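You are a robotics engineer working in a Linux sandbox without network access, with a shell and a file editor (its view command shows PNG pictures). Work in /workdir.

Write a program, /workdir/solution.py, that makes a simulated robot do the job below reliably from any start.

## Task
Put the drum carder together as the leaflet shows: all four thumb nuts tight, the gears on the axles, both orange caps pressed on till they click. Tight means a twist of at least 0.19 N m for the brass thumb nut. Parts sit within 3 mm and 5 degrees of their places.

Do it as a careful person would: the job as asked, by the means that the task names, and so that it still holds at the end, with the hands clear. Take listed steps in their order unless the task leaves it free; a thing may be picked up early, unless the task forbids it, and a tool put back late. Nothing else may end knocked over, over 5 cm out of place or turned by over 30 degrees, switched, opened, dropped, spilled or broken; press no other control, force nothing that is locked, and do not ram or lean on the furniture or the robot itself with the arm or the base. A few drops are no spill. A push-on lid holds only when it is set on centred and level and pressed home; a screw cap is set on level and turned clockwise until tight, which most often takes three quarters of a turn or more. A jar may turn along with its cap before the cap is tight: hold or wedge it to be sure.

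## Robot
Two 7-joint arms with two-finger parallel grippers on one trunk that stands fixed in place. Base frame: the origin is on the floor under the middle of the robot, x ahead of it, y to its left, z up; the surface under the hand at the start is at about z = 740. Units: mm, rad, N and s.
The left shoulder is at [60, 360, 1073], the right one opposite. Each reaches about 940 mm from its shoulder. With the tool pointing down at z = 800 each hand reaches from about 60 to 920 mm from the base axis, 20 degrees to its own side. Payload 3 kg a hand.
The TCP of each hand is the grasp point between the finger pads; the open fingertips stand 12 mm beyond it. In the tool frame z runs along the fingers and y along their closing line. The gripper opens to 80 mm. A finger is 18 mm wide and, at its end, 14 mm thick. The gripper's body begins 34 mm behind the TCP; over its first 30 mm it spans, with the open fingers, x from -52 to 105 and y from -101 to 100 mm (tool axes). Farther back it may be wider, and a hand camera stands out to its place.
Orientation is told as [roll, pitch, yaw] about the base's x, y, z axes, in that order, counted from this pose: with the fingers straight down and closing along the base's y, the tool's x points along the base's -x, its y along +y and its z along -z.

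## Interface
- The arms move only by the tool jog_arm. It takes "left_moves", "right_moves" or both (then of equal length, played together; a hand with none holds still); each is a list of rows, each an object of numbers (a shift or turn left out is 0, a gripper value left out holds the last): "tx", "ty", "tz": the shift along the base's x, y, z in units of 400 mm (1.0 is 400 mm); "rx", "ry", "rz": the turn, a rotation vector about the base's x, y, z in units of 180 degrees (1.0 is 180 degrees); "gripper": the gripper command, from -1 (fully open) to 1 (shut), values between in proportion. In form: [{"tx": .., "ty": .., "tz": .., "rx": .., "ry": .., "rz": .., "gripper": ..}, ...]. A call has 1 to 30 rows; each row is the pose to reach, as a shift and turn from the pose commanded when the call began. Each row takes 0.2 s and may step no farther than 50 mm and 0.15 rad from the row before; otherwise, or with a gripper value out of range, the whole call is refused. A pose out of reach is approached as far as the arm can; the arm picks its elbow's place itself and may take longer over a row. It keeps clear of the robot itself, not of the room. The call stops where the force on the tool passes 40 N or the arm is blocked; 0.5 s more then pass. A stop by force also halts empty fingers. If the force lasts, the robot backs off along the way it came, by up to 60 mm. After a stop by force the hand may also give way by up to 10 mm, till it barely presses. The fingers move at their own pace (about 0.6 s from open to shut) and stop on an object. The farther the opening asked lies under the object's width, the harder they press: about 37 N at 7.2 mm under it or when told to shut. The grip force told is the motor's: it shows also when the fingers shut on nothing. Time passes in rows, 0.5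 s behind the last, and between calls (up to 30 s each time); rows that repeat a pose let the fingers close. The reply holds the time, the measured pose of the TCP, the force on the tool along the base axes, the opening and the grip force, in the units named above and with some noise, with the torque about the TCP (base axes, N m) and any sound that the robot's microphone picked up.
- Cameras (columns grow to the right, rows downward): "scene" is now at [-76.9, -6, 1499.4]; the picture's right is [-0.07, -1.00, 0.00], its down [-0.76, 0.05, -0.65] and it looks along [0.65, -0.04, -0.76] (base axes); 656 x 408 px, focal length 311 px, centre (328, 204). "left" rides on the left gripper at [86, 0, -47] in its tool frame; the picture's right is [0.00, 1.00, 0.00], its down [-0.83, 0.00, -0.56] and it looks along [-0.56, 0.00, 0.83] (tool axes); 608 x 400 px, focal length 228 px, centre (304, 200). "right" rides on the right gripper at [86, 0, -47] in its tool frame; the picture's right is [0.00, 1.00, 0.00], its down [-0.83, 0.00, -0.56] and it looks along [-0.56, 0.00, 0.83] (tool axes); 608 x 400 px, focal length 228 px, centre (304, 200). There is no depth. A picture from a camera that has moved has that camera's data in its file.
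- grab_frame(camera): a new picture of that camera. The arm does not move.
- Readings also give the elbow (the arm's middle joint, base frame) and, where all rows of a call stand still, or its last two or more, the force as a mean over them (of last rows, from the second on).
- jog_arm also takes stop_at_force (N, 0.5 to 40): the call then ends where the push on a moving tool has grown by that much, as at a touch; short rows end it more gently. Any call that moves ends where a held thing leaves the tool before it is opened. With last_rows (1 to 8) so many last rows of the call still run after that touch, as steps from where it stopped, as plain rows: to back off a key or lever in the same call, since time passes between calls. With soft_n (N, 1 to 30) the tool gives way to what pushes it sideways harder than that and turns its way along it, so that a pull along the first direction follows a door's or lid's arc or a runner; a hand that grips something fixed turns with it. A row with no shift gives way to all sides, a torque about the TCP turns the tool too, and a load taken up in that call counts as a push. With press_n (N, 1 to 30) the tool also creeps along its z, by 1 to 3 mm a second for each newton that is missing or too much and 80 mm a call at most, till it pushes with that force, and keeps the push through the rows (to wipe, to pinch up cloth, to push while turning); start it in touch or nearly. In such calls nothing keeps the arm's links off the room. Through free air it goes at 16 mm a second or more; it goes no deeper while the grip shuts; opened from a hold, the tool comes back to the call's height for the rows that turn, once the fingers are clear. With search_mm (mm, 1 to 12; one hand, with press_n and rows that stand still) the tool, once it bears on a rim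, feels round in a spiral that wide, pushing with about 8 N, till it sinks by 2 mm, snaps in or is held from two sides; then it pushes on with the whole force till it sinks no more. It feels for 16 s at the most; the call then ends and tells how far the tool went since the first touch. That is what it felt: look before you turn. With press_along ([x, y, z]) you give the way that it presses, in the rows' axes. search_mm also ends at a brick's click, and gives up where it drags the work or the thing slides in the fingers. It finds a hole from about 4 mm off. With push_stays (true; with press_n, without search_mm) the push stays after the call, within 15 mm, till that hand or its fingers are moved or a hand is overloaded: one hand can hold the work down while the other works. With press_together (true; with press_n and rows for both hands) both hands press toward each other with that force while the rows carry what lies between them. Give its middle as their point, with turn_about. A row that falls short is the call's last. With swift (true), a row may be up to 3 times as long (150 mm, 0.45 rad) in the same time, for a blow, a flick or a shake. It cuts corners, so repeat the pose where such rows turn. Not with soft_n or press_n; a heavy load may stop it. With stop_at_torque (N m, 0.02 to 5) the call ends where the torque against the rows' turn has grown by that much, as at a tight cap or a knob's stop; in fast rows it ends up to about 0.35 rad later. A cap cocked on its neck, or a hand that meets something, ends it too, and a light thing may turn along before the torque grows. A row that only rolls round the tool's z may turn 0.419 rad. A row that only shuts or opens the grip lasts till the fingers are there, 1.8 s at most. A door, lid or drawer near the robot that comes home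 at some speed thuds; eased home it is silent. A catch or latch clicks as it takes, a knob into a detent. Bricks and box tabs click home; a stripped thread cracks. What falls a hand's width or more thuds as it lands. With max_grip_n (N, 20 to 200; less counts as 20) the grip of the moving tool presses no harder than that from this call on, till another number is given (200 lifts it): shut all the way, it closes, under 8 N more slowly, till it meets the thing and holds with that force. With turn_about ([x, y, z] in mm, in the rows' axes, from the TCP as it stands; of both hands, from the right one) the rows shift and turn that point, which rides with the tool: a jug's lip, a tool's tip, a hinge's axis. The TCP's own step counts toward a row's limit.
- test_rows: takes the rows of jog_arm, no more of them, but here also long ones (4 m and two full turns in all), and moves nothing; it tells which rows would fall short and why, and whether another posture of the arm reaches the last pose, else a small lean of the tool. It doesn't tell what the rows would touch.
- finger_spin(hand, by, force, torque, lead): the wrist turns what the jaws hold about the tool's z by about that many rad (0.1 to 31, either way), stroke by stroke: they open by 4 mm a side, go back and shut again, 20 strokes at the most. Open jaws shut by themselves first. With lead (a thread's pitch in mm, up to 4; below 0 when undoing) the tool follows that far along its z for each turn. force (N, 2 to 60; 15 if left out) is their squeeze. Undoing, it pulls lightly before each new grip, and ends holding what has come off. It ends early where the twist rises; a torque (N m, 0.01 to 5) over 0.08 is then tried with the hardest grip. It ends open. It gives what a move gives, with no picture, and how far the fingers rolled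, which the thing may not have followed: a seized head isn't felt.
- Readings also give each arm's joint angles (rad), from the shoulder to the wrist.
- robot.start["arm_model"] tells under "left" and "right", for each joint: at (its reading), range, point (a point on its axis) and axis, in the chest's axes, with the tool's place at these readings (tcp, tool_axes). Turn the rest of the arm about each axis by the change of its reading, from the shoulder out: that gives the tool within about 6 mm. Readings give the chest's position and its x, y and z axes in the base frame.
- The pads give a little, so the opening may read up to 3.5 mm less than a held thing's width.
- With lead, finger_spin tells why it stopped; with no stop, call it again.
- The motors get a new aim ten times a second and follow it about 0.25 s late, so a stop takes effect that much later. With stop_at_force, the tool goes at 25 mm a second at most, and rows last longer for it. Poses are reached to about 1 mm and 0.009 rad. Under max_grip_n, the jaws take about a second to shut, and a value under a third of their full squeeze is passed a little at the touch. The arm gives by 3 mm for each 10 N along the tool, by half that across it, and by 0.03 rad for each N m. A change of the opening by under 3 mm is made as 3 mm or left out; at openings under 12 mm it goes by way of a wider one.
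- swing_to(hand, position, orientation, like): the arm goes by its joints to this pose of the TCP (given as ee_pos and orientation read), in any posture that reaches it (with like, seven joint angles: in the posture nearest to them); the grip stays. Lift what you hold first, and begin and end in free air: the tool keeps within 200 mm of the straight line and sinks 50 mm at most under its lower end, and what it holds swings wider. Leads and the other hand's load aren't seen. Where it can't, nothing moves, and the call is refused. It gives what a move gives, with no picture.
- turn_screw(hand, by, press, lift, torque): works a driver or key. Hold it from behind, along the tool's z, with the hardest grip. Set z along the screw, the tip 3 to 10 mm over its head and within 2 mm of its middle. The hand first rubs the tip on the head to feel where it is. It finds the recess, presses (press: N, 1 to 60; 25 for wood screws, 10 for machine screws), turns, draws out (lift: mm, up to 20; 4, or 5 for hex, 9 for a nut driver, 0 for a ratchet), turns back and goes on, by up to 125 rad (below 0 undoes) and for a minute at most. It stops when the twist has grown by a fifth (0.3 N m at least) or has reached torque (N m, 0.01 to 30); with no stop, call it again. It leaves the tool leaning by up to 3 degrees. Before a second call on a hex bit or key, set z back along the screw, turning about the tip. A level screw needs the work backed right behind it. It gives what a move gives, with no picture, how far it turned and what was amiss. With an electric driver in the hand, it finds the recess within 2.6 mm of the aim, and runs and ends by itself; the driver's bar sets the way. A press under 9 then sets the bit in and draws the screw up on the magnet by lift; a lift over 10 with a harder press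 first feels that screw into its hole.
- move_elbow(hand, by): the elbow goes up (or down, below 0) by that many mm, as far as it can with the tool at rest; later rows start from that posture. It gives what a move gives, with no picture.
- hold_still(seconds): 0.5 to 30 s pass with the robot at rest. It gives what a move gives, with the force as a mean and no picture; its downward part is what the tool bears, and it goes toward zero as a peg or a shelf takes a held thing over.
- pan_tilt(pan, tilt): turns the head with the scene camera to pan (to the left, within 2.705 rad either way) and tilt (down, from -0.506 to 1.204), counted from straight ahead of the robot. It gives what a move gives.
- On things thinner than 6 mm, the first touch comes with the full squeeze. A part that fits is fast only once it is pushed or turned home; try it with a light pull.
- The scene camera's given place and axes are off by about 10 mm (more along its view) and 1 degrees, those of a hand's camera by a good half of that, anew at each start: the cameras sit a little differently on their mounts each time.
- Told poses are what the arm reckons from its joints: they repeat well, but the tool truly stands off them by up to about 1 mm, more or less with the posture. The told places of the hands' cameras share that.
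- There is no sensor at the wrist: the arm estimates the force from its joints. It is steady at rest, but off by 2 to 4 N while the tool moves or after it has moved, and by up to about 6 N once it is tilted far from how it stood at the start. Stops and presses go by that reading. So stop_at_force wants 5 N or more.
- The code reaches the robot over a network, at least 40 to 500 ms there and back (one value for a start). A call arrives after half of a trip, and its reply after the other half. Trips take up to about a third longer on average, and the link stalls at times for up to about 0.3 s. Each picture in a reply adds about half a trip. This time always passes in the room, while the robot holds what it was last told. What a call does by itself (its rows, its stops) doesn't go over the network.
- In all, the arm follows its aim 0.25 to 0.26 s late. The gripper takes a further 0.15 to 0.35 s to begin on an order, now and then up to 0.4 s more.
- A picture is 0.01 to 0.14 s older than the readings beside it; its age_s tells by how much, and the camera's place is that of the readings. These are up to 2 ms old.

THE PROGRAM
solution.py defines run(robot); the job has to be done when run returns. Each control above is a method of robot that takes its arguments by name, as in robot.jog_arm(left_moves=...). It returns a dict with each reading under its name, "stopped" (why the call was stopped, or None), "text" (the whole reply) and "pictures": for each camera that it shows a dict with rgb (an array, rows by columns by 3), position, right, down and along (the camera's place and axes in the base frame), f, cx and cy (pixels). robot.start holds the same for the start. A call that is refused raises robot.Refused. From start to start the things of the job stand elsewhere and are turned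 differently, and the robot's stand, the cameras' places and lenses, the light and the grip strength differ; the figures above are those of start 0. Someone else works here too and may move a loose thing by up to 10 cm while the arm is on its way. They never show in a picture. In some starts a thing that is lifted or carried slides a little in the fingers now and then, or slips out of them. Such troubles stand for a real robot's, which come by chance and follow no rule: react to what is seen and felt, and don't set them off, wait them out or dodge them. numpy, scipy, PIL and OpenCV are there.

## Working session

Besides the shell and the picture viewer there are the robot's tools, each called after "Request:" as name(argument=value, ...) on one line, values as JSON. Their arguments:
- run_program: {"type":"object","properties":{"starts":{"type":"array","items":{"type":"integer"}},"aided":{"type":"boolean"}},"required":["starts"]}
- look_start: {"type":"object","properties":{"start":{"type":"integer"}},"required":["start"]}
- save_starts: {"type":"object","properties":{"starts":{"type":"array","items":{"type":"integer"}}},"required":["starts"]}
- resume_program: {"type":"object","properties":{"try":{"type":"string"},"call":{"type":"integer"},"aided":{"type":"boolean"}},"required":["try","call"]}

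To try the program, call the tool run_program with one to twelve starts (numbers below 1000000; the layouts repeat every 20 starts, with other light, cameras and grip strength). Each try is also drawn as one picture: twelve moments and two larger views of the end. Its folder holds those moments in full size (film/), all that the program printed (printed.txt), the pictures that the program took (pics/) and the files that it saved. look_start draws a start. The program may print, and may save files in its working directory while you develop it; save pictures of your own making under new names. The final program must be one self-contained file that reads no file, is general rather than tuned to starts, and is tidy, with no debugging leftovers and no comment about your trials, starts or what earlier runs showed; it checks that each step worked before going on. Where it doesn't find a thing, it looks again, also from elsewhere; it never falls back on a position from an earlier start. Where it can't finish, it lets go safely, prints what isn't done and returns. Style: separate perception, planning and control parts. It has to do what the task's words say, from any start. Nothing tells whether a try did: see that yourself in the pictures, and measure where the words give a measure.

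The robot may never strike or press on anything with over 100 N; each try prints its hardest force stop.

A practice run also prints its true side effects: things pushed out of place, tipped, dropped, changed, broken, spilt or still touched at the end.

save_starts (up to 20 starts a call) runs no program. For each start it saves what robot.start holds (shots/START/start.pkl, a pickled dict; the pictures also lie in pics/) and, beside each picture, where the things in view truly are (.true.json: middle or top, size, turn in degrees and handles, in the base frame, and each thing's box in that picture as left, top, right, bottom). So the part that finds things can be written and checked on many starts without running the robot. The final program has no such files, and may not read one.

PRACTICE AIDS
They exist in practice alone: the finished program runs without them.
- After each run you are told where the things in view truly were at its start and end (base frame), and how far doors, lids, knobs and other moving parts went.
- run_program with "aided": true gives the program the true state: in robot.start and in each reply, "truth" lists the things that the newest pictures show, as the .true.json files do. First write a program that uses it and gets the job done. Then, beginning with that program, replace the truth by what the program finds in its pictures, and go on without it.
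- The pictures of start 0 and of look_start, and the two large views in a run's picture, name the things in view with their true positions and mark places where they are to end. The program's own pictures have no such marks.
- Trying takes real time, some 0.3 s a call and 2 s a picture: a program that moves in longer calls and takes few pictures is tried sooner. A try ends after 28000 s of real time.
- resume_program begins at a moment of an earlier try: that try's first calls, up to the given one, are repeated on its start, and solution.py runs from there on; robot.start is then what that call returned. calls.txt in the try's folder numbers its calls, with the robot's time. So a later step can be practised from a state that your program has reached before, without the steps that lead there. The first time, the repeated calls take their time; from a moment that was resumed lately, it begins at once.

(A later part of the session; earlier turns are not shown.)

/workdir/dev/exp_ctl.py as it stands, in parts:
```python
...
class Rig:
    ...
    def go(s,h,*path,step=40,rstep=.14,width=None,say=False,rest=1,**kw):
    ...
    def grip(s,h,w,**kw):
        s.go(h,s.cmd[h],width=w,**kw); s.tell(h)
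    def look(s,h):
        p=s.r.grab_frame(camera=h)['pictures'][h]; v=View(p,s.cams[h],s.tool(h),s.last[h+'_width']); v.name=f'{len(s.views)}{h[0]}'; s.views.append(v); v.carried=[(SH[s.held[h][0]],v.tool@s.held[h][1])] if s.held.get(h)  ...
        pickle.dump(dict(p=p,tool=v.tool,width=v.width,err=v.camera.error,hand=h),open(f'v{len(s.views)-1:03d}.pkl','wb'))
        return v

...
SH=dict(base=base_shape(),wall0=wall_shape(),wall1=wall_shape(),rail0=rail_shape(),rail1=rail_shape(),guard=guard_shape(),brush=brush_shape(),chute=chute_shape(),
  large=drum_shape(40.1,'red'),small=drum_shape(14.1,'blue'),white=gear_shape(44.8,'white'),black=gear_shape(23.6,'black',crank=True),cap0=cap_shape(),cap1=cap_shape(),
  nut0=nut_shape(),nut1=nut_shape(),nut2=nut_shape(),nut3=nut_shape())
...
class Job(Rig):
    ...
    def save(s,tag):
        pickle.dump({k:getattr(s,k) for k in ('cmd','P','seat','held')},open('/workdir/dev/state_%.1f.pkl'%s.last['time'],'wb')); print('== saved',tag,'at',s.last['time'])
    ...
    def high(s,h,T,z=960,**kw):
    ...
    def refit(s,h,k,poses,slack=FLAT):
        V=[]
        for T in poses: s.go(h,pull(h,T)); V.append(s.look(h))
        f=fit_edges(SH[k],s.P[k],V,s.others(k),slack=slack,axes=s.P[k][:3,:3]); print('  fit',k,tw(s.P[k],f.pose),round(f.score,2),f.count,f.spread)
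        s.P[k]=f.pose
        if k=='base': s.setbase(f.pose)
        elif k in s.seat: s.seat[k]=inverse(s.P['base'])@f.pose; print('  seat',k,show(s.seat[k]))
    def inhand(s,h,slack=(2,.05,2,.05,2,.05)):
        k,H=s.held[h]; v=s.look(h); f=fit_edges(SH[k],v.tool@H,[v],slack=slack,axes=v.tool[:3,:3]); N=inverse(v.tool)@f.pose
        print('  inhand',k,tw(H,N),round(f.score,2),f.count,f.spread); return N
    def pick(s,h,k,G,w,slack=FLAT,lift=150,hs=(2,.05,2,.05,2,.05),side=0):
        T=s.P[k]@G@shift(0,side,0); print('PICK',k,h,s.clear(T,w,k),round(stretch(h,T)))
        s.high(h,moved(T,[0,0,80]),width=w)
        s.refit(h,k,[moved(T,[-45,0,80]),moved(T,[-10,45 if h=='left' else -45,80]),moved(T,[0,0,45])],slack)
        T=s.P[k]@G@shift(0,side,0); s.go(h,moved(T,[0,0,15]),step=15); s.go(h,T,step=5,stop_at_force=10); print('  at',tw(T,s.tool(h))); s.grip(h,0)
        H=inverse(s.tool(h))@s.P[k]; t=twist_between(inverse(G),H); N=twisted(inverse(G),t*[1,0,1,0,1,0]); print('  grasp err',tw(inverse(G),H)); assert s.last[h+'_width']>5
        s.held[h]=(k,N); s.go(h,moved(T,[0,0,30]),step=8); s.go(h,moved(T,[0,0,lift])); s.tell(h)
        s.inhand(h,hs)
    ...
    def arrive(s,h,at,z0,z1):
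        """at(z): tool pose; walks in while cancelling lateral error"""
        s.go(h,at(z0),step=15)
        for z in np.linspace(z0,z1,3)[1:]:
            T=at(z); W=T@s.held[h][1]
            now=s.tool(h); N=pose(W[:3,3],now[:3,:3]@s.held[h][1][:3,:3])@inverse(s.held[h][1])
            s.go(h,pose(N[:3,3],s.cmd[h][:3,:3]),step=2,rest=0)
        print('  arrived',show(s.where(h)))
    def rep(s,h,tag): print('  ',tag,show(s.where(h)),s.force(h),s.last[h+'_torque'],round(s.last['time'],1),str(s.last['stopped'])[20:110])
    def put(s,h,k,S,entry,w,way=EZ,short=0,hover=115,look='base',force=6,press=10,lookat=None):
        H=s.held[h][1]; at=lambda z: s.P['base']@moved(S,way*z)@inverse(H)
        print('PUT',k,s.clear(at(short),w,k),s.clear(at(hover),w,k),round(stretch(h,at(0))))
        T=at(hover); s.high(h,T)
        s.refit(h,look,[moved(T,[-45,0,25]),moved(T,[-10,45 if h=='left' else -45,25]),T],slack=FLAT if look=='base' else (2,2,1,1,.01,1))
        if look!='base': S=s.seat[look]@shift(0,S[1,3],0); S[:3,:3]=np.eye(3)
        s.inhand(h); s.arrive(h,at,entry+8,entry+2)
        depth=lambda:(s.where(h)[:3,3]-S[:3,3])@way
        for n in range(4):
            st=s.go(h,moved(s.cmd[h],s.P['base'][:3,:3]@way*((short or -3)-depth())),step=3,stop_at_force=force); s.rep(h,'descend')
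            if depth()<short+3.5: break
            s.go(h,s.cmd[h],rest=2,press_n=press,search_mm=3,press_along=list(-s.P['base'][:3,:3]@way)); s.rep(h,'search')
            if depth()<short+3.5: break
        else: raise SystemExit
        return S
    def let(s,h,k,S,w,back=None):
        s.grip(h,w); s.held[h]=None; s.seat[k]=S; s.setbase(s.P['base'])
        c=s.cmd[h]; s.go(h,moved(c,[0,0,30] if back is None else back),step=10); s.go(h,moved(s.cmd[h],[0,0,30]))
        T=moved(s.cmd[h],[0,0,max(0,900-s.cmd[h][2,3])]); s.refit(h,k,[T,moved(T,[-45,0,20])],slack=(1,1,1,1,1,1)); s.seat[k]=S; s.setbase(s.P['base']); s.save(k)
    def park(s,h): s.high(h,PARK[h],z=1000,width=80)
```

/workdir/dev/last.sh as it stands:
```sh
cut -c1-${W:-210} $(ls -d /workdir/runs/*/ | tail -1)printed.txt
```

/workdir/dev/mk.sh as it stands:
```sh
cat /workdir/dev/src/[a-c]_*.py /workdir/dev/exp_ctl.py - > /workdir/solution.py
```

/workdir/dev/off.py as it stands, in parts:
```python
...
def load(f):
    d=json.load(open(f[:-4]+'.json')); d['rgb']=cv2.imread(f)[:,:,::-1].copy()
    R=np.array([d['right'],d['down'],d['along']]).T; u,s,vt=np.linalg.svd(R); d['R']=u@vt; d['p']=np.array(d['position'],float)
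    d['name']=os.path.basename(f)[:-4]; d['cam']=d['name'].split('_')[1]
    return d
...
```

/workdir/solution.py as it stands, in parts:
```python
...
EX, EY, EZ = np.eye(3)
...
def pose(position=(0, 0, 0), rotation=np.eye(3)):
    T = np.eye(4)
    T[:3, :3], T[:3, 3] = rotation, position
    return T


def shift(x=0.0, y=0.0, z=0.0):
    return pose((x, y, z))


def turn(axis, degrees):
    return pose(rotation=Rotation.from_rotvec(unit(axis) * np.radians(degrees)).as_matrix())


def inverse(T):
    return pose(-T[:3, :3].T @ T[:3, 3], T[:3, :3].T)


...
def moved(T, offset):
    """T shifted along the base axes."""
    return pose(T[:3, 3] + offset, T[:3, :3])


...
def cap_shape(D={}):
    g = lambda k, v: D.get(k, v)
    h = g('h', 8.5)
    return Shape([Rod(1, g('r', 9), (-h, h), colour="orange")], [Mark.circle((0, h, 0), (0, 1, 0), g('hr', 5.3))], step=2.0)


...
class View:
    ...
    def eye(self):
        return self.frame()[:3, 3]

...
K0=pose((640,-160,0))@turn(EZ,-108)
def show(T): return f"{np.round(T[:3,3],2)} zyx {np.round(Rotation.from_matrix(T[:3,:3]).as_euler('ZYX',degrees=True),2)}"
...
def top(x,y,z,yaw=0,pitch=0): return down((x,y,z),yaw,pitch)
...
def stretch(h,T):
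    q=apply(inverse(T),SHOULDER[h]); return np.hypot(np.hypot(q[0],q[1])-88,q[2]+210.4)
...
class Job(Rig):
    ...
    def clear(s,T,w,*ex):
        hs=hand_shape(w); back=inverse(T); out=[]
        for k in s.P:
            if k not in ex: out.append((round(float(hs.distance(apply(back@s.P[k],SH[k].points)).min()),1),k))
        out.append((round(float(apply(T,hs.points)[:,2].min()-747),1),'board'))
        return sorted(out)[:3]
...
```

View /workdir/pics/a.png

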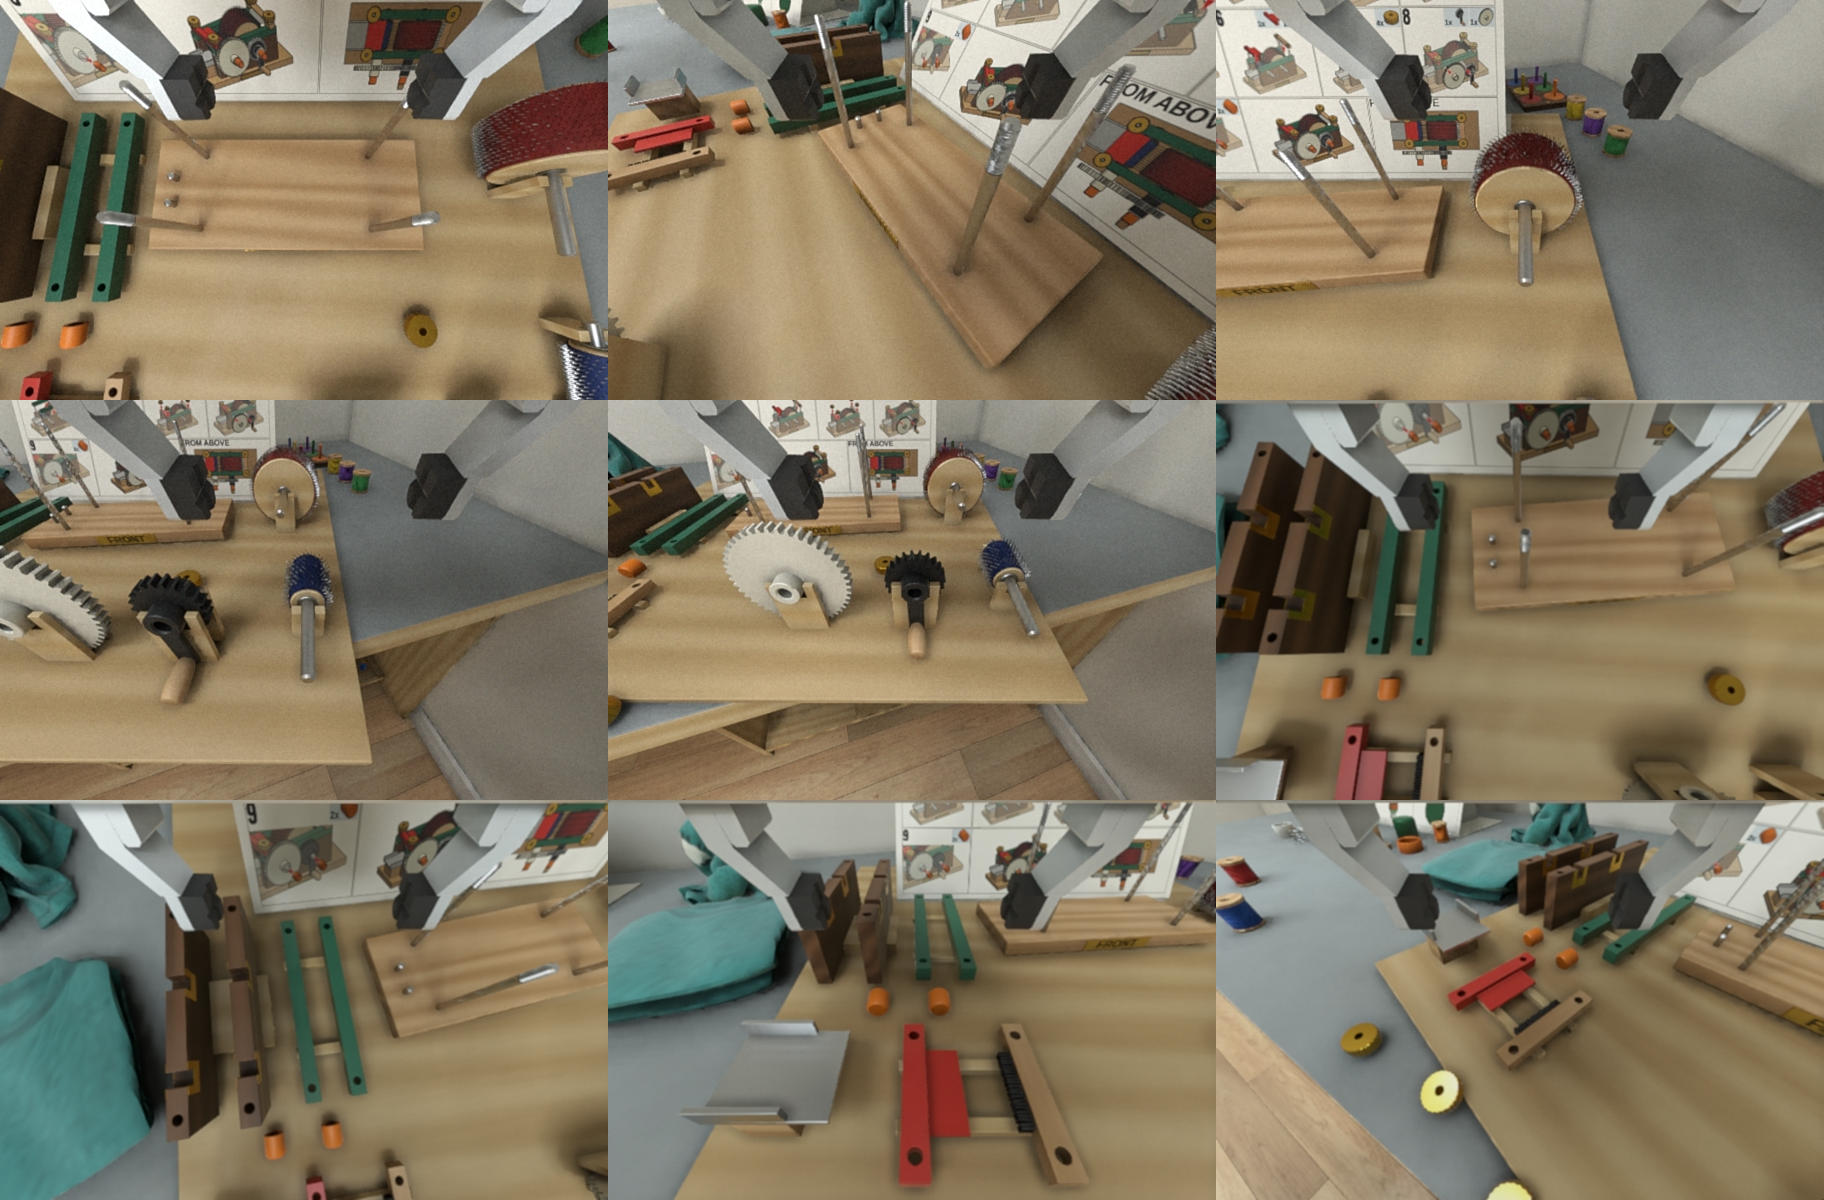

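```bash
cd /workdir; cat > /tmp/c1.py <<'E'
exec(open('/workdir/solution.py').read())
class J(Job):
    def __init__(s): s.__dict__.update(pickle.load(open('/workdir/dev/state_677.1.pkl','rb')))
g=J(); B=g.P['base']
for k,S in dict(nut1=shift(-76,34,93),nut2=shift(76,34,93),nut3=shift(76,-34,93)).items(): g.P[k]=B@S
print(show(inverse(K0)@B))
S=shift(18,-59,56.5)
for yaw,sg in ((-90,1),(90,-1)):
  for pitch in (10,20,25,30,35,45):
    G=top(0,-2,5,yaw,sg*pitch)
    print(yaw,pitch,'pick',g.clear(g.P['black']@G,62,'black')[:2],'seat',g.clear(B@S@G,56,'black')[:2],'hover',g.clear(B@S@shift(0,-58,0)@G,56,'black')[:2],[round(stretch(h,B@S@G)) for h in ('left','right')])
g.P['black']=B@S
S=shift(-51,-59,56.5)
for yaw in (0,180):
  for x,z in ((4,37),(0,37),(8,37)):
    G=top(x,0,z,yaw,0)
    print(yaw,x,'pick',g.clear(g.P['white']@G,30,'white')[:2],'seat',g.clear(B@S@G,20,'white')[:3],'hover',g.clear(B@S@shift(0,-58,0)@G,20,'white')[:2],[round(stretch(h,B@S@G)) for h in ('left','right')])
g.P['white']=B@S
for k in ('cap0','cap1'):
 for x in (-51,18):
  S=shift(x,-85.5,56.5)
  for yaw,sg in ((-90,1),(90,-1)):
   for pitch in (0,20,35):
    G=top(0,-4,6.5,yaw,sg*pitch)
    print(k,x,yaw,pitch,'pick',g.clear(g.P[k]@G,34,k)[:2],'seat',g.clear(B@S@G,28,k)[:2],[round(stretch(h,B@S@G)) for h in ('left','right')])
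E
python3 /tmp/c1.py
```

```text
[-16.67   0.66 765.87] zyx [-0.16 -0.07  0.17]
-90 10 pick [(-5.4, 'white'), (43.8, 'board')] seat [(-0.1, 'nut0'), (-0.1, 'nut3')] hover [(24.9, 'large'), (25.4, 'white')] [606, 454]
-90 20 pick [(-4.1, 'white'), (42.8, 'board')] seat [(6.3, 'nut0'), (6.3, 'nut3')] hover [(14.2, 'white'), (27.9, 'small')] [581, 433]
-90 25 pick [(-3.0, 'white'), (42.5, 'board')] seat [(7.0, 'wall0'), (9.3, 'rail1')] hover [(9.9, 'white'), (27.4, 'small')] [570, 425]
-90 30 pick [(-1.6, 'white'), (42.3, 'board')] seat [(6.3, 'wall0'), (8.6, 'rail1')] hover [(5.9, 'white'), (27.0, 'small')] [561, 417]
-90 35 pick [(-0.3, 'white'), (42.2, 'board')] seat [(5.8, 'wall0'), (7.7, 'rail1')] hover [(1.4, 'white'), (26.8, 'small')] [553, 412]
-90 45 pick [(4.5, 'white'), (42.4, 'board')] seat [(5.8, 'rail1'), (5.8, 'wall0')] hover [(-6.9, 'white'), (26.7, 'small')] [543, 404]
90 10 pick [(-5.4, 'white'), (43.8, 'board')] seat [(-0.1, 'nut0'), (-0.1, 'nut3')] hover [(20.0, 'white'), (28.6, 'small')] [606, 454]
90 20 pick [(-4.1, 'white'), (42.8, 'board')] seat [(6.3, 'nut0'), (6.3, 'nut3')] hover [(7.7, 'white'), (27.9, 'small')] [581, 433]
90 25 pick [(-3.0, 'white'), (42.5, 'board')] seat [(7.0, 'wall0'), (7.6, 'white')] hover [(6.4, 'white'), (27.4, 'small')] [570, 425]
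90 30 pick [(-1.6, 'white'), (42.3, 'board')] seat [(1.6, 'white'), (6.3, 'wall0')] hover [(5.7, 'white'), (27.0, 'small')] [561, 417]
90 35 pick [(-0.3, 'white'), (36.0, 'board')] seat [(-1.6, 'white'), (5.8, 'wall0')] hover [(1.1, 'white'), (26.8, 'small')] [553, 412]
90 45 pick [(4.5, 'white'), (16.2, 'board')] seat [(-1.2, 'white'), (5.8, 'rail1')] hover [(-5.5, 'white'), (26.7, 'small')] [543, 404]
0 4 pick [(43.4, 'black'), (47.0, 'large')] seat [(5.5, 'rail1'), (6.8, 'nut0'), (10.0, 'guard')] hover [(20.5, 'small'), (26.0, 'base')] [612, 523]
0 0 pick [(42.6, 'black'), (45.9, 'large')] seat [(2.8, 'nut0'), (5.5, 'rail1'), (9.0, 'guard')] hover [(20.5, 'small'), (25.5, 'base')] [610, 526]
0 8 pick [(44.4, 'black'), (48.3, 'large')] seat [(5.5, 'rail1'), (10.0, 'guard'), (10.8, 'nut0')] hover [(20.5, 'small'), (27.1, 'base')] [613, 520]
180 4 pick [(43.4, 'black'), (47.0, 'large')] seat [(5.5, 'rail1'), (6.8, 'nut0'), (10.0, 'guard')] hover [(20.5, 'small'), (26.0, 'base')] [612, 523]
180 0 pick [(42.6, 'black'), (45.9, 'large')] seat [(2.8, 'nut0'), (5.5, 'rail1'), (9.0, 'guard')] hover [(20.5, 'small'), (25.5, 'base')] [610, 526]
180 8 pick [(44.4, 'black'), (48.3, 'large')] seat [(5.5, 'rail1'), (10.0, 'guard'), (10.8, 'nut0')] hover [(20.5, 'small'), (27.1, 'base')] [613, 520]
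cap0 -51 -90 0 pick [(3.2, 'board'), (9.4, 'cap1')] seat [(4.4, 'white'), (9.3, 'small')] [583, 506]
cap0 -51 -90 20 pick [(0.8, 'board'), (8.4, 'cap1')] seat [(3.3, 'white'), (9.3, 'small')] [525, 466]
cap0 -51 -90 35 pick [(0.2, 'board'), (7.3, 'cap1')] seat [(3.8, 'white'), (9.3, 'small')] [498, 446]
cap0 -51 90 0 pick [(3.2, 'board'), (9.4, 'cap1')] seat [(4.4, 'white'), (7.8, 'base')] [583, 506]
cap0 -51 90 20 pick [(0.8, 'board'), (8.4, 'cap1')] seat [(3.3, 'white'), (9.3, 'small')] [525, 466]
cap0 -51 90 35 pick [(-6.0, 'board'), (7.3, 'cap1')] seat [(3.8, 'white'), (9.3, 'small')] [498, 446]
cap0 18 -90 0 pick [(3.2, 'board'), (9.4, 'cap1')] seat [(4.4, 'white'), (5.0, 'black')] [611, 457]
cap0 18 -90 20 pick [(0.8, 'board'), (8.4, 'cap1')] seat [(3.3, 'black'), (9.3, 'large')] [556, 413]
cap0 18 -90 35 pick [(0.2, 'board'), (7.3, 'cap1')] seat [(3.8, 'black'), (9.3, 'large')] [529, 393]
cap0 18 90 0 pick [(3.2, 'board'), (9.4, 'cap1')] seat [(4.4, 'white'), (5.0, 'black')] [611, 457]
cap0 18 90 20 pick [(0.8, 'board'), (8.4, 'cap1')] seat [(3.3, 'black'), (9.3, 'large')] [556, 413]
cap0 18 90 35 pick [(-6.0, 'board'), (7.3, 'cap1')] seat [(3.8, 'black'), (9.3, 'large')] [529, 393]
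cap1 -51 -90 0 pick [(3.2, 'board'), (9.4, 'cap0')] seat [(4.4, 'white'), (9.3, 'small')] [583, 506]
cap1 -51 -90 20 pick [(0.8, 'board'), (8.5, 'cap0')] seat [(3.3, 'white'), (9.3, 'small')] [525, 466]
cap1 -51 -90 35 pick [(0.2, 'board'), (7.5, 'cap0')] seat [(3.8, 'white'), (9.3, 'small')] [498, 446]
cap1 -51 90 0 pick [(3.2, 'board'), (9.4, 'cap0')] seat [(4.4, 'white'), (7.8, 'base')] [583, 506]
cap1 -51 90 20 pick [(0.8, 'board'), (8.5, 'cap0')] seat [(3.3, 'white'), (9.3, 'small')] [525, 466]
cap1 -51 90 35 pick [(-6.0, 'board'), (7.5, 'cap0')] seat [(3.8, 'white'), (9.3, 'small')] [498, 446]
cap1 18 -90 0 pick [(3.2, 'board'), (9.4, 'cap0')] seat [(4.4, 'white'), (5.0, 'black')] [611, 457]
cap1 18 -90 20 pick [(0.8, 'board'), (8.5, 'cap0')] seat [(3.3, 'black'), (9.3, 'large')] [556, 413]
cap1 18 -90 35 pick [(0.2, 'board'), (7.5, 'cap0')] seat [(3.8, 'black'), (9.3, 'large')] [529, 393]
cap1 18 90 0 pick [(3.2, 'board'), (9.4, 'cap0')] seat [(4.4, 'white'), (5.0, 'black')] [611, 457]
cap1 18 90 20 pick [(0.8, 'board'), (8.5, 'cap0')] seat [(3.3, 'black'), (9.3, 'large')] [556, 413]
cap1 18 90 35 pick [(-6.0, 'board'), (7.5, 'cap0')] seat [(3.8, 'black'), (9.3, 'large')] [529, 393]
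```

```bash
cd /workdir; sed -n 165,170p runs/015_start0/calls.txt; head -3 runs/020_start0/calls.txt;  sed -n 333,341p runs/020_start0/calls.txt; grep -n "^33[5-9]" runs/020_start0/calls.txt
cat > dev/m1.txt <<'E'
def run(robot):
    g=Job(robot)
    g.park('right'); h='left'
    k='black'; S=shift(18,-59,56.5); G=turn(EY,12)@top(0,-2,5,-90,30)
    g.pick(h,k,G,60,slack=(3,3,1.5,.3,3,1)); S=g.put(h,k,S@turn(EY,-12),49,56,way=-EY,hover=58,look='large'); g.let(h,k,S,56,back=g.cmd[h][:3,2]*-40)
    g.park(h); h='right'
    k='white'; S=shift(-51,-59,56.5); g.pick(h,k,top(4,0,37,180),30,slack=(3,3,1.5,.3,.01,1)); S=g.put(h,k,S,49,20,way=-EY,hover=60,look='small'); g.let(h,k,S,20)
    g.park(h); h='left'
    k='cap1'; S=shift(-51,-85.5,56.5); g.pick(h,k,top(0,-4,7.5,-90,25),34,slack=(3,3,.3,.1,.01,3))
    H=g.held[h][1]; at=lambda z: g.P['base']@moved(S,-EY*z)@inverse(H)
    T=at(30); g.high(h,T); g.refit(h,'small',[moved(T,[-45,0,25]),moved(T,[-10,45,25]),T],slack=(2,2,1,1,.01,1))
    S=shift(*(g.seat['small']@shift(0,-85.5,0))[:3,3]); g.inhand(h); g.arrive(h,at,22,16); g.save('cap hover')
    g.go(h,at(-2),step=2,stop_at_force=6); g.rep(h,'touch')
    for i in range(8):
        g.go(h,moved(g.cmd[h],g.P['base'][:3,1]*2)); g.rep(h,'push'); print(g.last['text'][g.last['text'].index('head pan')+32:])
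    g.look(h); g.grip(h,34); g.look(h)
E
python3 - <<'E'
s=open('/workdir/dev/exp_ctl.py').read()
s=s.replace("if look!='base': S=s.seat[look]@shift(0,S[1,3],0); S[:3,:3]=np.eye(3)","if look!='base': S=pose((s.seat[look]@shift(0,S[1,3],0))[:3,3],S[:3,:3])")
s=s.replace("cap0=cap_shape(),cap1=cap_shape()","cap0=cap_shape(dict(r=8.3,h=8)),cap1=cap_shape(dict(r=8.3,h=8))")
open('/workdir/dev/exp_ctl.py','w').write(s)
E
sh dev/mk.sh < dev/m1.txt
cat > /tmp/c1.py <<'E'
exec(open('/workdir/solution.py').read())
class J(Job):
    def __init__(s): s.__dict__.update(pickle.load(open('/workdir/dev/state_677.1.pkl','rb')))
g=J(); B=g.P['base']
S=shift(18,-59,56.5)
for roll in (-12,12):
    G=turn(EY,roll)@top(0,-2,5,-90,30); S1=S@turn(EY,-roll)
    print(roll,'pick',g.clear(g.P['black']@G,62,'black')[:2],'seat',g.clear(B@S1@G,56,'black')[:2],'hover',g.clear(B@shift(0,-58,0)@S1@G,56,'black')[:2],[round(stretch(h,B@S@G)) for h in ('left','right')])
E
python3 /tmp/c1.py
```

```text
165 253.4 s jog_arm
166 253.7 s grab_frame
167 255.2 s jog_arm
168 255.4 s grab_frame
1 2.9 s jog_arm
2 5.0 s jog_arm
3 6.4 s jog_arm
333 671.5 s jog_arm
334 673.1 s jog_arm
335 674.2 s jog_arm
336 675.4 s jog_arm
337 675.6 s grab_frame
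338 677.1 s jog_arm
339 677.4 s grab_frame
340 678.8 s jog_arm
341 679.0 s grab_frame
335:335 674.2 s jog_arm
336:336 675.4 s jog_arm
337:337 675.6 s grab_frame
338:338 677.1 s jog_arm
339:339 677.4 s grab_frame
-12 pick [(-2.7, 'white'), (33.2, 'board')] seat [(6.3, 'wall0'), (8.6, 'rail1')] hover [(5.9, 'white'), (27.0, 'small')] [550, 441]
12 pick [(9.1, 'white'), (33.2, 'board')] seat [(6.3, 'wall0'), (8.6, 'rail1')] hover [(5.9, 'white'), (27.0, 'small')] [576, 400]
```

Request:
resume_program(try="020_start0", call=338)

```text
start 0: the program ran to its end; ended at 776 s after 33 calls; force stops 0; side effects: dc crank is still touched; picture: runs/021_start0/film.png
truly, at the start (base frame, mm): carder side wall middle [727.0, 132.0, 781.0], turned -18.0 degrees; green bearing rail middle [698.0, 46.0, 761.0], turned -18.0 degrees; carder side wall middle [712.0, 88.0, 781.0], turned -18.0 degrees; green bearing rail middle [686.0, 8.0, 761.0], turned -18.0 degrees; carder feed chute middle [541.0, 177.0, 769.0], turned -108.0 degrees; large carding drum middle [589.0, -349.0, 797.0], turned -108.0 degrees; small carding drum middle [405.0, -320.0, 777.0], turned -108.0 degrees; packer brush bar middle [500.0, 52.0, 759.0], turned -108.0 degrees; red drum guard middle [516.0, 104.0, 759.0], turned -108.0 degrees; large white gear middle [440.0, -131.0, 799.0], turned -108.0 degrees; black crank gear middle [395.0, -222.0, 787.0], turned -108.0 degrees; brass thumb nut middle [396.0, 17.0, 748.0], turned -128.0 degrees; brass thumb nut middle [422.0, 87.0, 748.0], turned -174.0 degrees; brass thumb nut middle [419.0, 170.0, 747.0], turned 180.0 degrees; brass thumb nut middle [494.0, -218.0, 754.0], turned -161.0 degrees; orange axle cap middle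 [599.0, 118.0, 755.0], turned -108.0 degrees
truly, at the end (base frame, mm): carder side wall middle [629.0, -151.0, 799.0], turned -98.0 degrees; green bearing rail middle [698.0, -160.0, 836.0], turned -98.0 degrees; carder side wall middle [698.0, -161.0, 799.0], turned -98.0 degrees; green bearing rail middle [630.0, -151.0, 836.0], turned -98.0 degrees; carder feed chute middle [676.0, -64.0, 790.0], turned -98.0 degrees; large carding drum middle [639.0, -170.0, 824.0], turned -99.0 degrees; small carding drum middle [647.0, -102.0, 824.0], turned -98.0 degrees; packer brush bar middle [653.0, -226.0, 848.0], turned -98.0 degrees; red drum guard middle [672.0, -91.0, 848.0], turned -98.0 degrees; large white gear middle [440.0, -131.0, 799.0], turned -108.0 degrees; black crank gear middle [552.0, -157.0, 801.0], turned -115.0 degrees; brass thumb nut middle [396.0, 17.0, 748.0], turned -128.0 degrees; brass thumb nut middle [423.0, 87.0, 748.0], turned -173.0 degrees; brass thumb nut middle [419.0, 170.0, 747.0], turned 180.0 degrees; brass thumb nut middle [640.0, -75.0, 860.0], turned -175.0 degrees; orange axle cap middle [599.0, 118.0, 755.0], turned -108.0 degrees
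 -0.29 -1.86 -2.13  1.03 -0.06] 0.79 348 [0.09 0.09 0.29 0.17 0.4  0.23]
  at [-0.62 -0.42 -0.18  0.28  0.19 -0.19]
t=698.2 left err [ 406.2 -226.9  802.2] zyx [ -23.81  -28.93 -168.71] F [-1.1, 0.5, -0.3] M [0.03, -0.14, 0.03] w 41.5 37.6  {}
  grasp err [ 0.28 -0.43  0.14 -0.1   0.24 -0.25]
t=701.5 left err [ 406.  -227.1  952.1] zyx [ -23.93  -29.22 -168.71] F [-1.0, -0.7, -0.4] M [0.13, -0.26, 0.08] w 41.5 37.0  {}
  inhand black [-1.85  0.03  1.03 -0.   -1.22  0.01] 0.63 78 [0.36 0.05 0.24 0.05 0.28 0.05]
PUT black [(6.6, 'wall0'), (8.9, 'rail1'), (13.2, 'brush')] [(5.8, 'white'), (27.2, 'small'), (28.0, 'large')] 561
  fit large [-1.41 -0.13  1.38  0.2   0.61  0.01] 0.72 178 [0.1  0.13 0.22 0.32 0.01 0.1 ]
  seat large [18.57 -1.29 57.89] zyx [ 0.02  0.   -0.64]
  inhand black [ 2.73  0.01 -1.85 -0.   -2.77  0.  ] 0.47 71 [0.44 0.05 0.25 0.05 0.31 0.05]
  arrived [  19.17 -112.36   57.66] zyx [ -0.29 -11.93   0.09]
   descend [  19.14 -111.     57.55] zyx [ -0.23 -11.83   0.09] [ 0.1  0.  -1.3] [0.14, -0.22, 0.01] 715.4 ft hand): the force on the tool changed by as much as was asked; the commanded pose now li
   search [ 21.15 -97.62  49.37] zyx [ -0.96 -11.78  -0.96] [-1.4  0.6 -1.7] [-0.02, -0.16, -0.02] 730.5 ft hand): it sank and bears again, or is held from two sides; the commanded pose is now th
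   descend [ 21.09 -97.75  49.17] zyx [ -1.07 -11.78  -0.96] [-0.9 -1.5 -2.3] [0.06, -0.13, -0.01] 731.6 ft hand): the force on the tool changed by as much as was asked; the commanded pose now li
   search [ 27.05 -91.22  49.84] zyx [ -0.71 -13.09  -1.19] [-1.7  0.9 -2.3] [0.11, -0.2, 0.03] 746.0 ft hand): it sank and bears again, or is held from two sides; the commanded pose is now th
   descend [ 27.81 -90.96  49.94] zyx [ -0.73 -13.09  -1.08] [-1.8  0.9 -2.2] [0.11, -0.32, -0.03] 747.3 ft hand): the force on the tool changed by as much as was asked; the commanded pose now li
   search [ 33.98 -82.24  50.2 ] zyx [ -0.67 -14.09  -1.24] [-2.6  1.9 -1.2] [-0.07, -0.26, -0.04] 764.2 ft hand): it sank and bears again, or is held from two sides; the commanded pose is now th
   descend [ 33.88 -81.96  50.1 ] zyx [ -0.73 -14.09  -1.24] [-1.1  1.  -1.9] [0.08, -0.32, 0.03] 765.5 ft hand): the force on the tool changed by as much as was asked; the commanded pose now li
   search [ 37.42 -75.67  50.87] zyx [ -0.59 -14.4   -1.53] [-2.9  1.6 -1.8] [-0.06, -0.35, 0.05] 775.6 ft hand): it sank and bears again, or is held from two sides; the commanded pose is now th
```

```bash
cd /workdir; W=200 sh dev/last.sh | head -4; cat > /tmp/s1.py <<'E'
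import cv2,glob,numpy as np
fs=sorted(glob.glob('runs/021_start0/pics/*.png')); print(fs)
ims=[cv2.imread(f)[::-1,::-1] for f in fs]
while len(ims)%3: ims.append(ims[0]*0)
S=np.vstack([np.hstack(ims[i:i+3]) for i in range(0,len(ims),3)])
cv2.imwrite('pics/a.png',S)
E
python3 /tmp/s1.py; ls runs/021_start0/film
```

```text
PICK black left [(10.0, 'white'), (33.4, 'board'), (123.5, 'large')] 558
  fit black [-0.74 -0.29 -1.86 -2.13  1.03 -0.06] 0.79 348 [0.09 0.09 0.29 0.17 0.4  0.23]
  at [-0.62 -0.42 -0.18  0.28  0.19 -0.19]
t=698.2 left err [ 406.2 -226.9  802.2] zyx [ -23.81  -28.93 -168.71] F [-1.1, 0.5, -0.3] M [0.03, -0.14, 0.03] w 41.5 37.6  {}
['runs/021_start0/pics/396_left.png', 'runs/021_start0/pics/398_left.png', 'runs/021_start0/pics/400_left.png', 'runs/021_start0/pics/406_left.png', 'runs/021_start0/pics/410_left.png', 'runs/021_start0/pics/412_left.png', 'runs/021_start0/pics/414_left.png', 'runs/021_start0/pics/415_left.png']
00_537s.png
01_567s.png
02_567s.png
03_632s.png
04_632s.png
05_670s.png
06_670s.png
07_706s.png
08_706s.png
09_746s.png
10_746s.png
11_776s.png
```

View /workdir/pics/a.png

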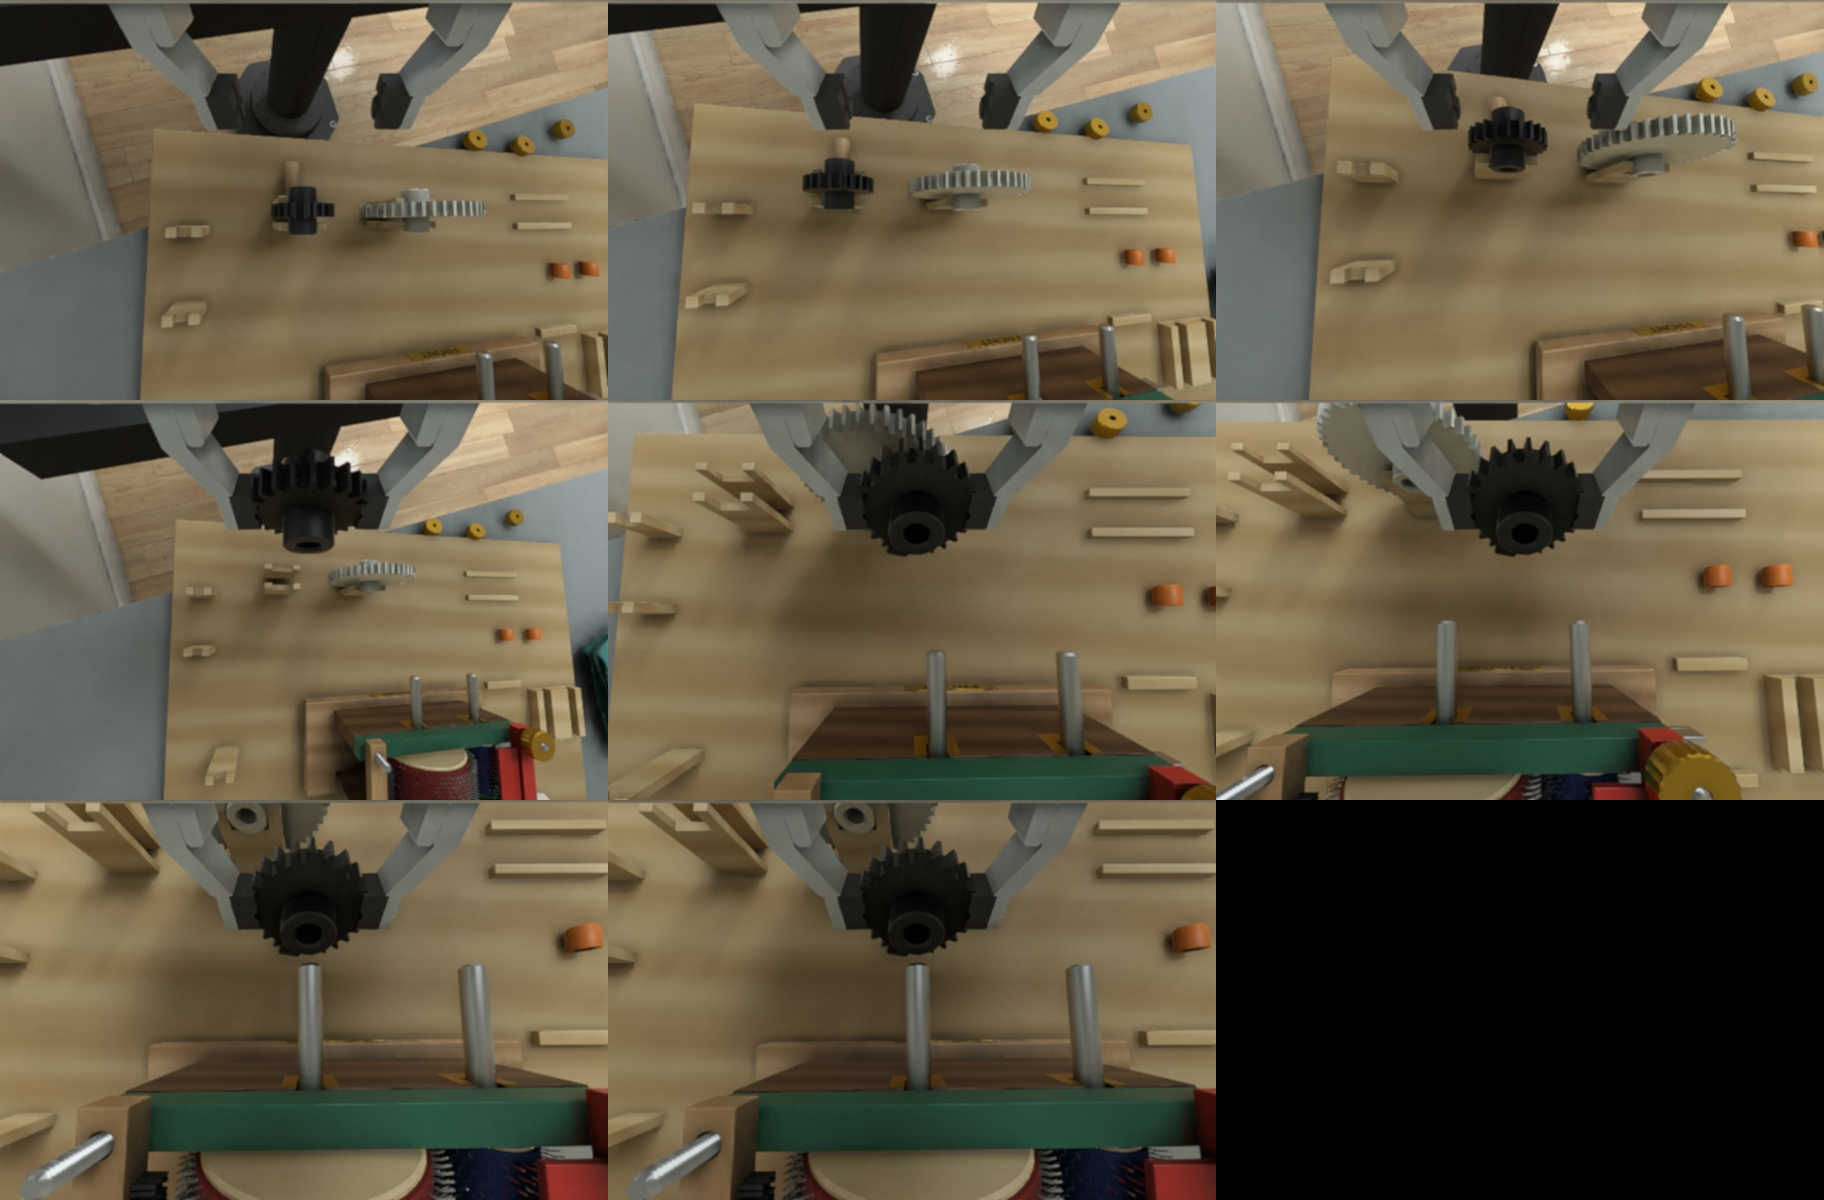

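View /workdir/runs/021_start0/film.png

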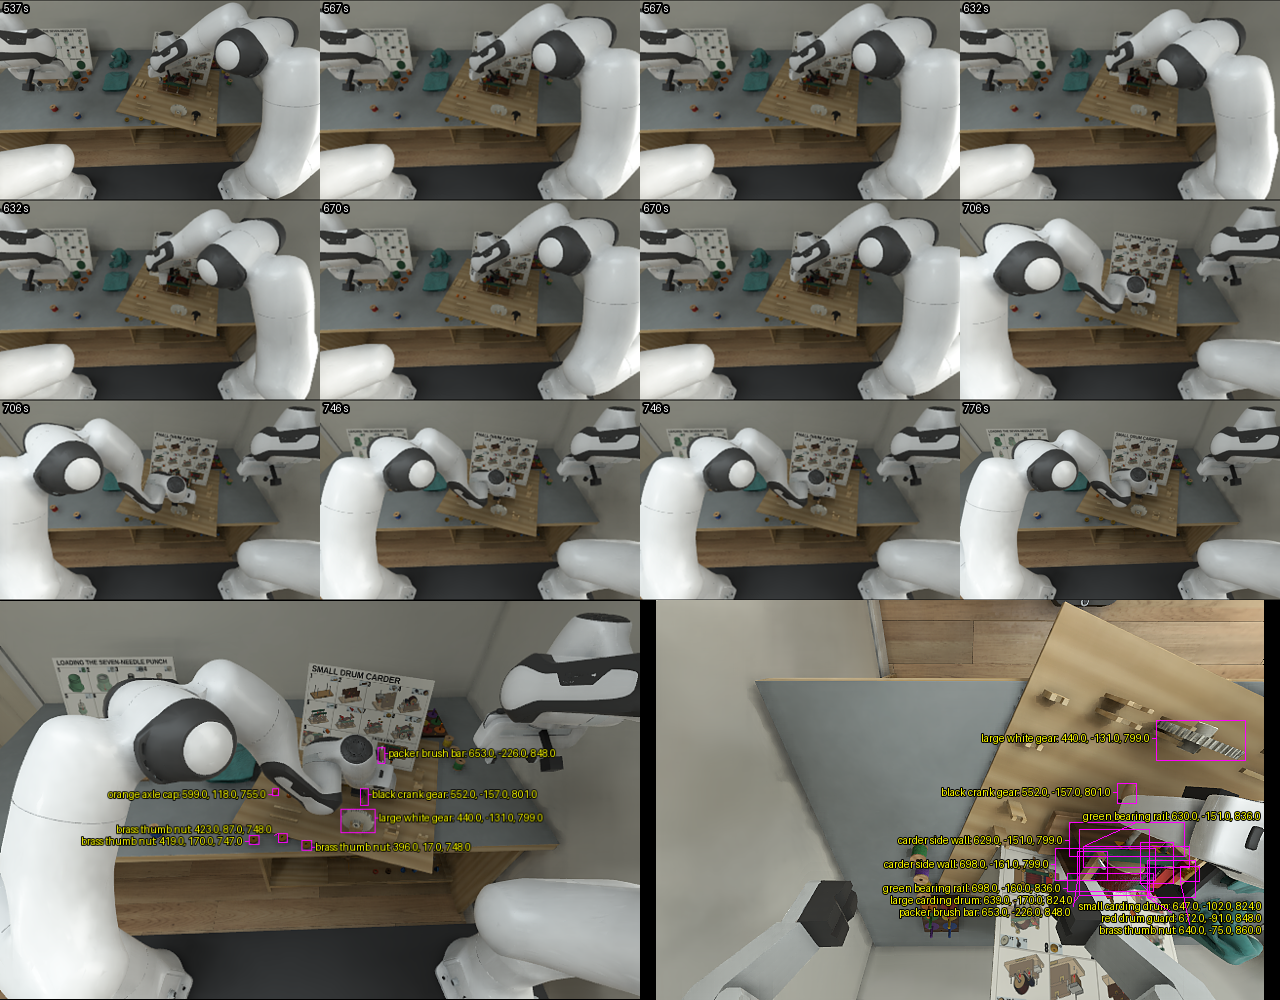

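```bash
cd /workdir; python3 - <<'E'
import pickle,json
s=pickle.load(open('shots/0/start.pkl','rb'))
print(s.keys())
print(json.dumps(s['arm_model'])[:3000])
E
grep -h -o "the commanded pose[^{']*" runs/0*/printed.txt | sort | uniq -c | sort -rn | head; grep -h -o "stopped[^{]*" runs/0*/printed.txt | cut -c1-260 | sort | uniq -c | sort -rn | head
```

```text
dict_keys(['stopped', 'text', 'time', 'left_ee_pos', 'left_orientation', 'left_force', 'left_torque', 'left_width', 'left_grasp_force', 'left_joint angles', 'left_elbow', 'right_ee_pos', 'right_orientation', 'right_force', 'right_torque', 'right_width', 'right_grasp_force', 'right_joint angles', 'right_elbow', 'chest position', 'chest axes', 'head pan, tilt', 'pictures', 'arm_model'])
{"left": {"at": [0.12514, 0.22585, 0.08988, 1.9717, -0.02461, 0.9451, 0.22742], "range": [[-2.86234, 2.86234], [-1.72788, 1.72788], [-2.86234, 2.86234], [0.10472, 3.03687], [-2.86234, 2.86234], [-0.57596, 3.12414], [-3.64774, 2.07694]], "point": [[60.0, 360.0, 0.0], [60.0, 360.0, 0.0], [130.2, 351.2, 308.0], [208.7, 333.8, 289.6], [559.5, 254.8, 131.5], [559.5, 254.8, 131.5], [645.2, 234.9, 24.6]], "axis": [[0.0, 0.0, -1.0], [0.1249, 0.9922, 0.0], [-0.2222, 0.028, -0.9746], [0.2112, 0.9772, -0.0201], [-0.7897, 0.1827, 0.5856], [0.2253, 0.9743, -0.0001], [0.0, 0.0001, 1.0]], "slides": [false, false, false, false, false, false, false], "tcp": [645.2, 234.9, -75.4], "tool_axes": [[-1.0, -0.0001, 0.0], [-0.0001, 1.0, -0.0001], [0.0, -0.0001, -1.0]]}, "right": {"at": [0.11973, 0.1398, 0.08378, 1.99491, -0.01379, 1.00758, 0.20961], "range": [[-2.86234, 2.86234], [-1.72788, 1.72788], [-2.86234, 2.86234], [0.10472, 3.03687], [-2.86234, 2.86234], [-0.57596, 3.12414], [-3.64774, 2.07694]], "point": [[60.0, -360.0, 0.0], [60.0, -360.0, 0.0], [103.7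, -354.7, 312.9], [183.7, -338.2, 301.5], [544.5, -262.3, 166.2], [544.5, -262.3, 166.2], [630.6, -244.0, 59.1]], "axis": [[0.0, 0.0, 1.0], [-0.1195, 0.9928, 0.0], [0.1383, 0.0166, 0.9903], [-0.2014, 0.9794, 0.0117], [0.8269, 0.1764, -0.534], [-0.2086, 0.978, 0.0], [-0.0001, 0.0, -1.0]], "slides": [false, false, false, false, false, false, false], "tcp": [630.6, -244.0, -40.9], "tool_axes": [[-1.0, -0.0005, 0.0001], [-0.0005, 1.0, 0.0], [-0.0001, 0.0, -1.0]]}}
     12 the commanded pose now lies on the row
     11 the commanded pose now l
      9 the commanded pose is now the measured one []
      8 the commanded pose is now t
      6 the commanded pose now li
      5 the commanded pose now 
      4 the commanded pose is now th
      2 the commanded pose is now the measured one 
      9 stopped in row 3 (right hand): it sank and bears again, or is held from two sides; the commanded pose is now the measured one []
      5 stopped in row 4 (left hand): the force on the tool changed by as much as was asked; the commanded pose now lies on the row's line, as far along as the tool got 
      2 stopped in row 3 (left hand): the force on the tool changed by as much as was asked; the commanded pose now lies on the row's line, as far along as the tool got 
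      1 stopped: the twist at the wrist rose to the torque asked for 38.8 the twist at the wrist rose to the torque asked for [0.374, 0.557, 0.119, 1.822, -0.106, 0.775, -0.155]
      1 stopped': None, 'text': 'left hand would fall short: row 2 (row 2: the arm is stretched; short by 287.0 mm and 0.0 rad; no clear posture reaches the last pose from here)', 'left hand would fall short': 'row 2 (row 2: the arm is stretched; short by 287.0 mm and
      1 stopped', 'text', 'taken', 'pictures'])
      1 stopped in row 9 (right hand): the force on the tool changed by as much as was asked; the commanded pose now lies on the row's line, as far along as the tool got 
      1 stopped in row 8 (left hand): the force on the tool changed by as much as was asked; the commanded pose now lies on the row's line, as far along as the tool got 
      1 stopped in row 8 (left hand): the force on the tool changed by as much as was asked; the commanded pose now lies on the row's line, as far along as the tool got
      1 stopped in row 5 (left hand): the force on the tool changed by as much as was asked; the commanded pose now lies on the row's line, as far along as the tool got 
```

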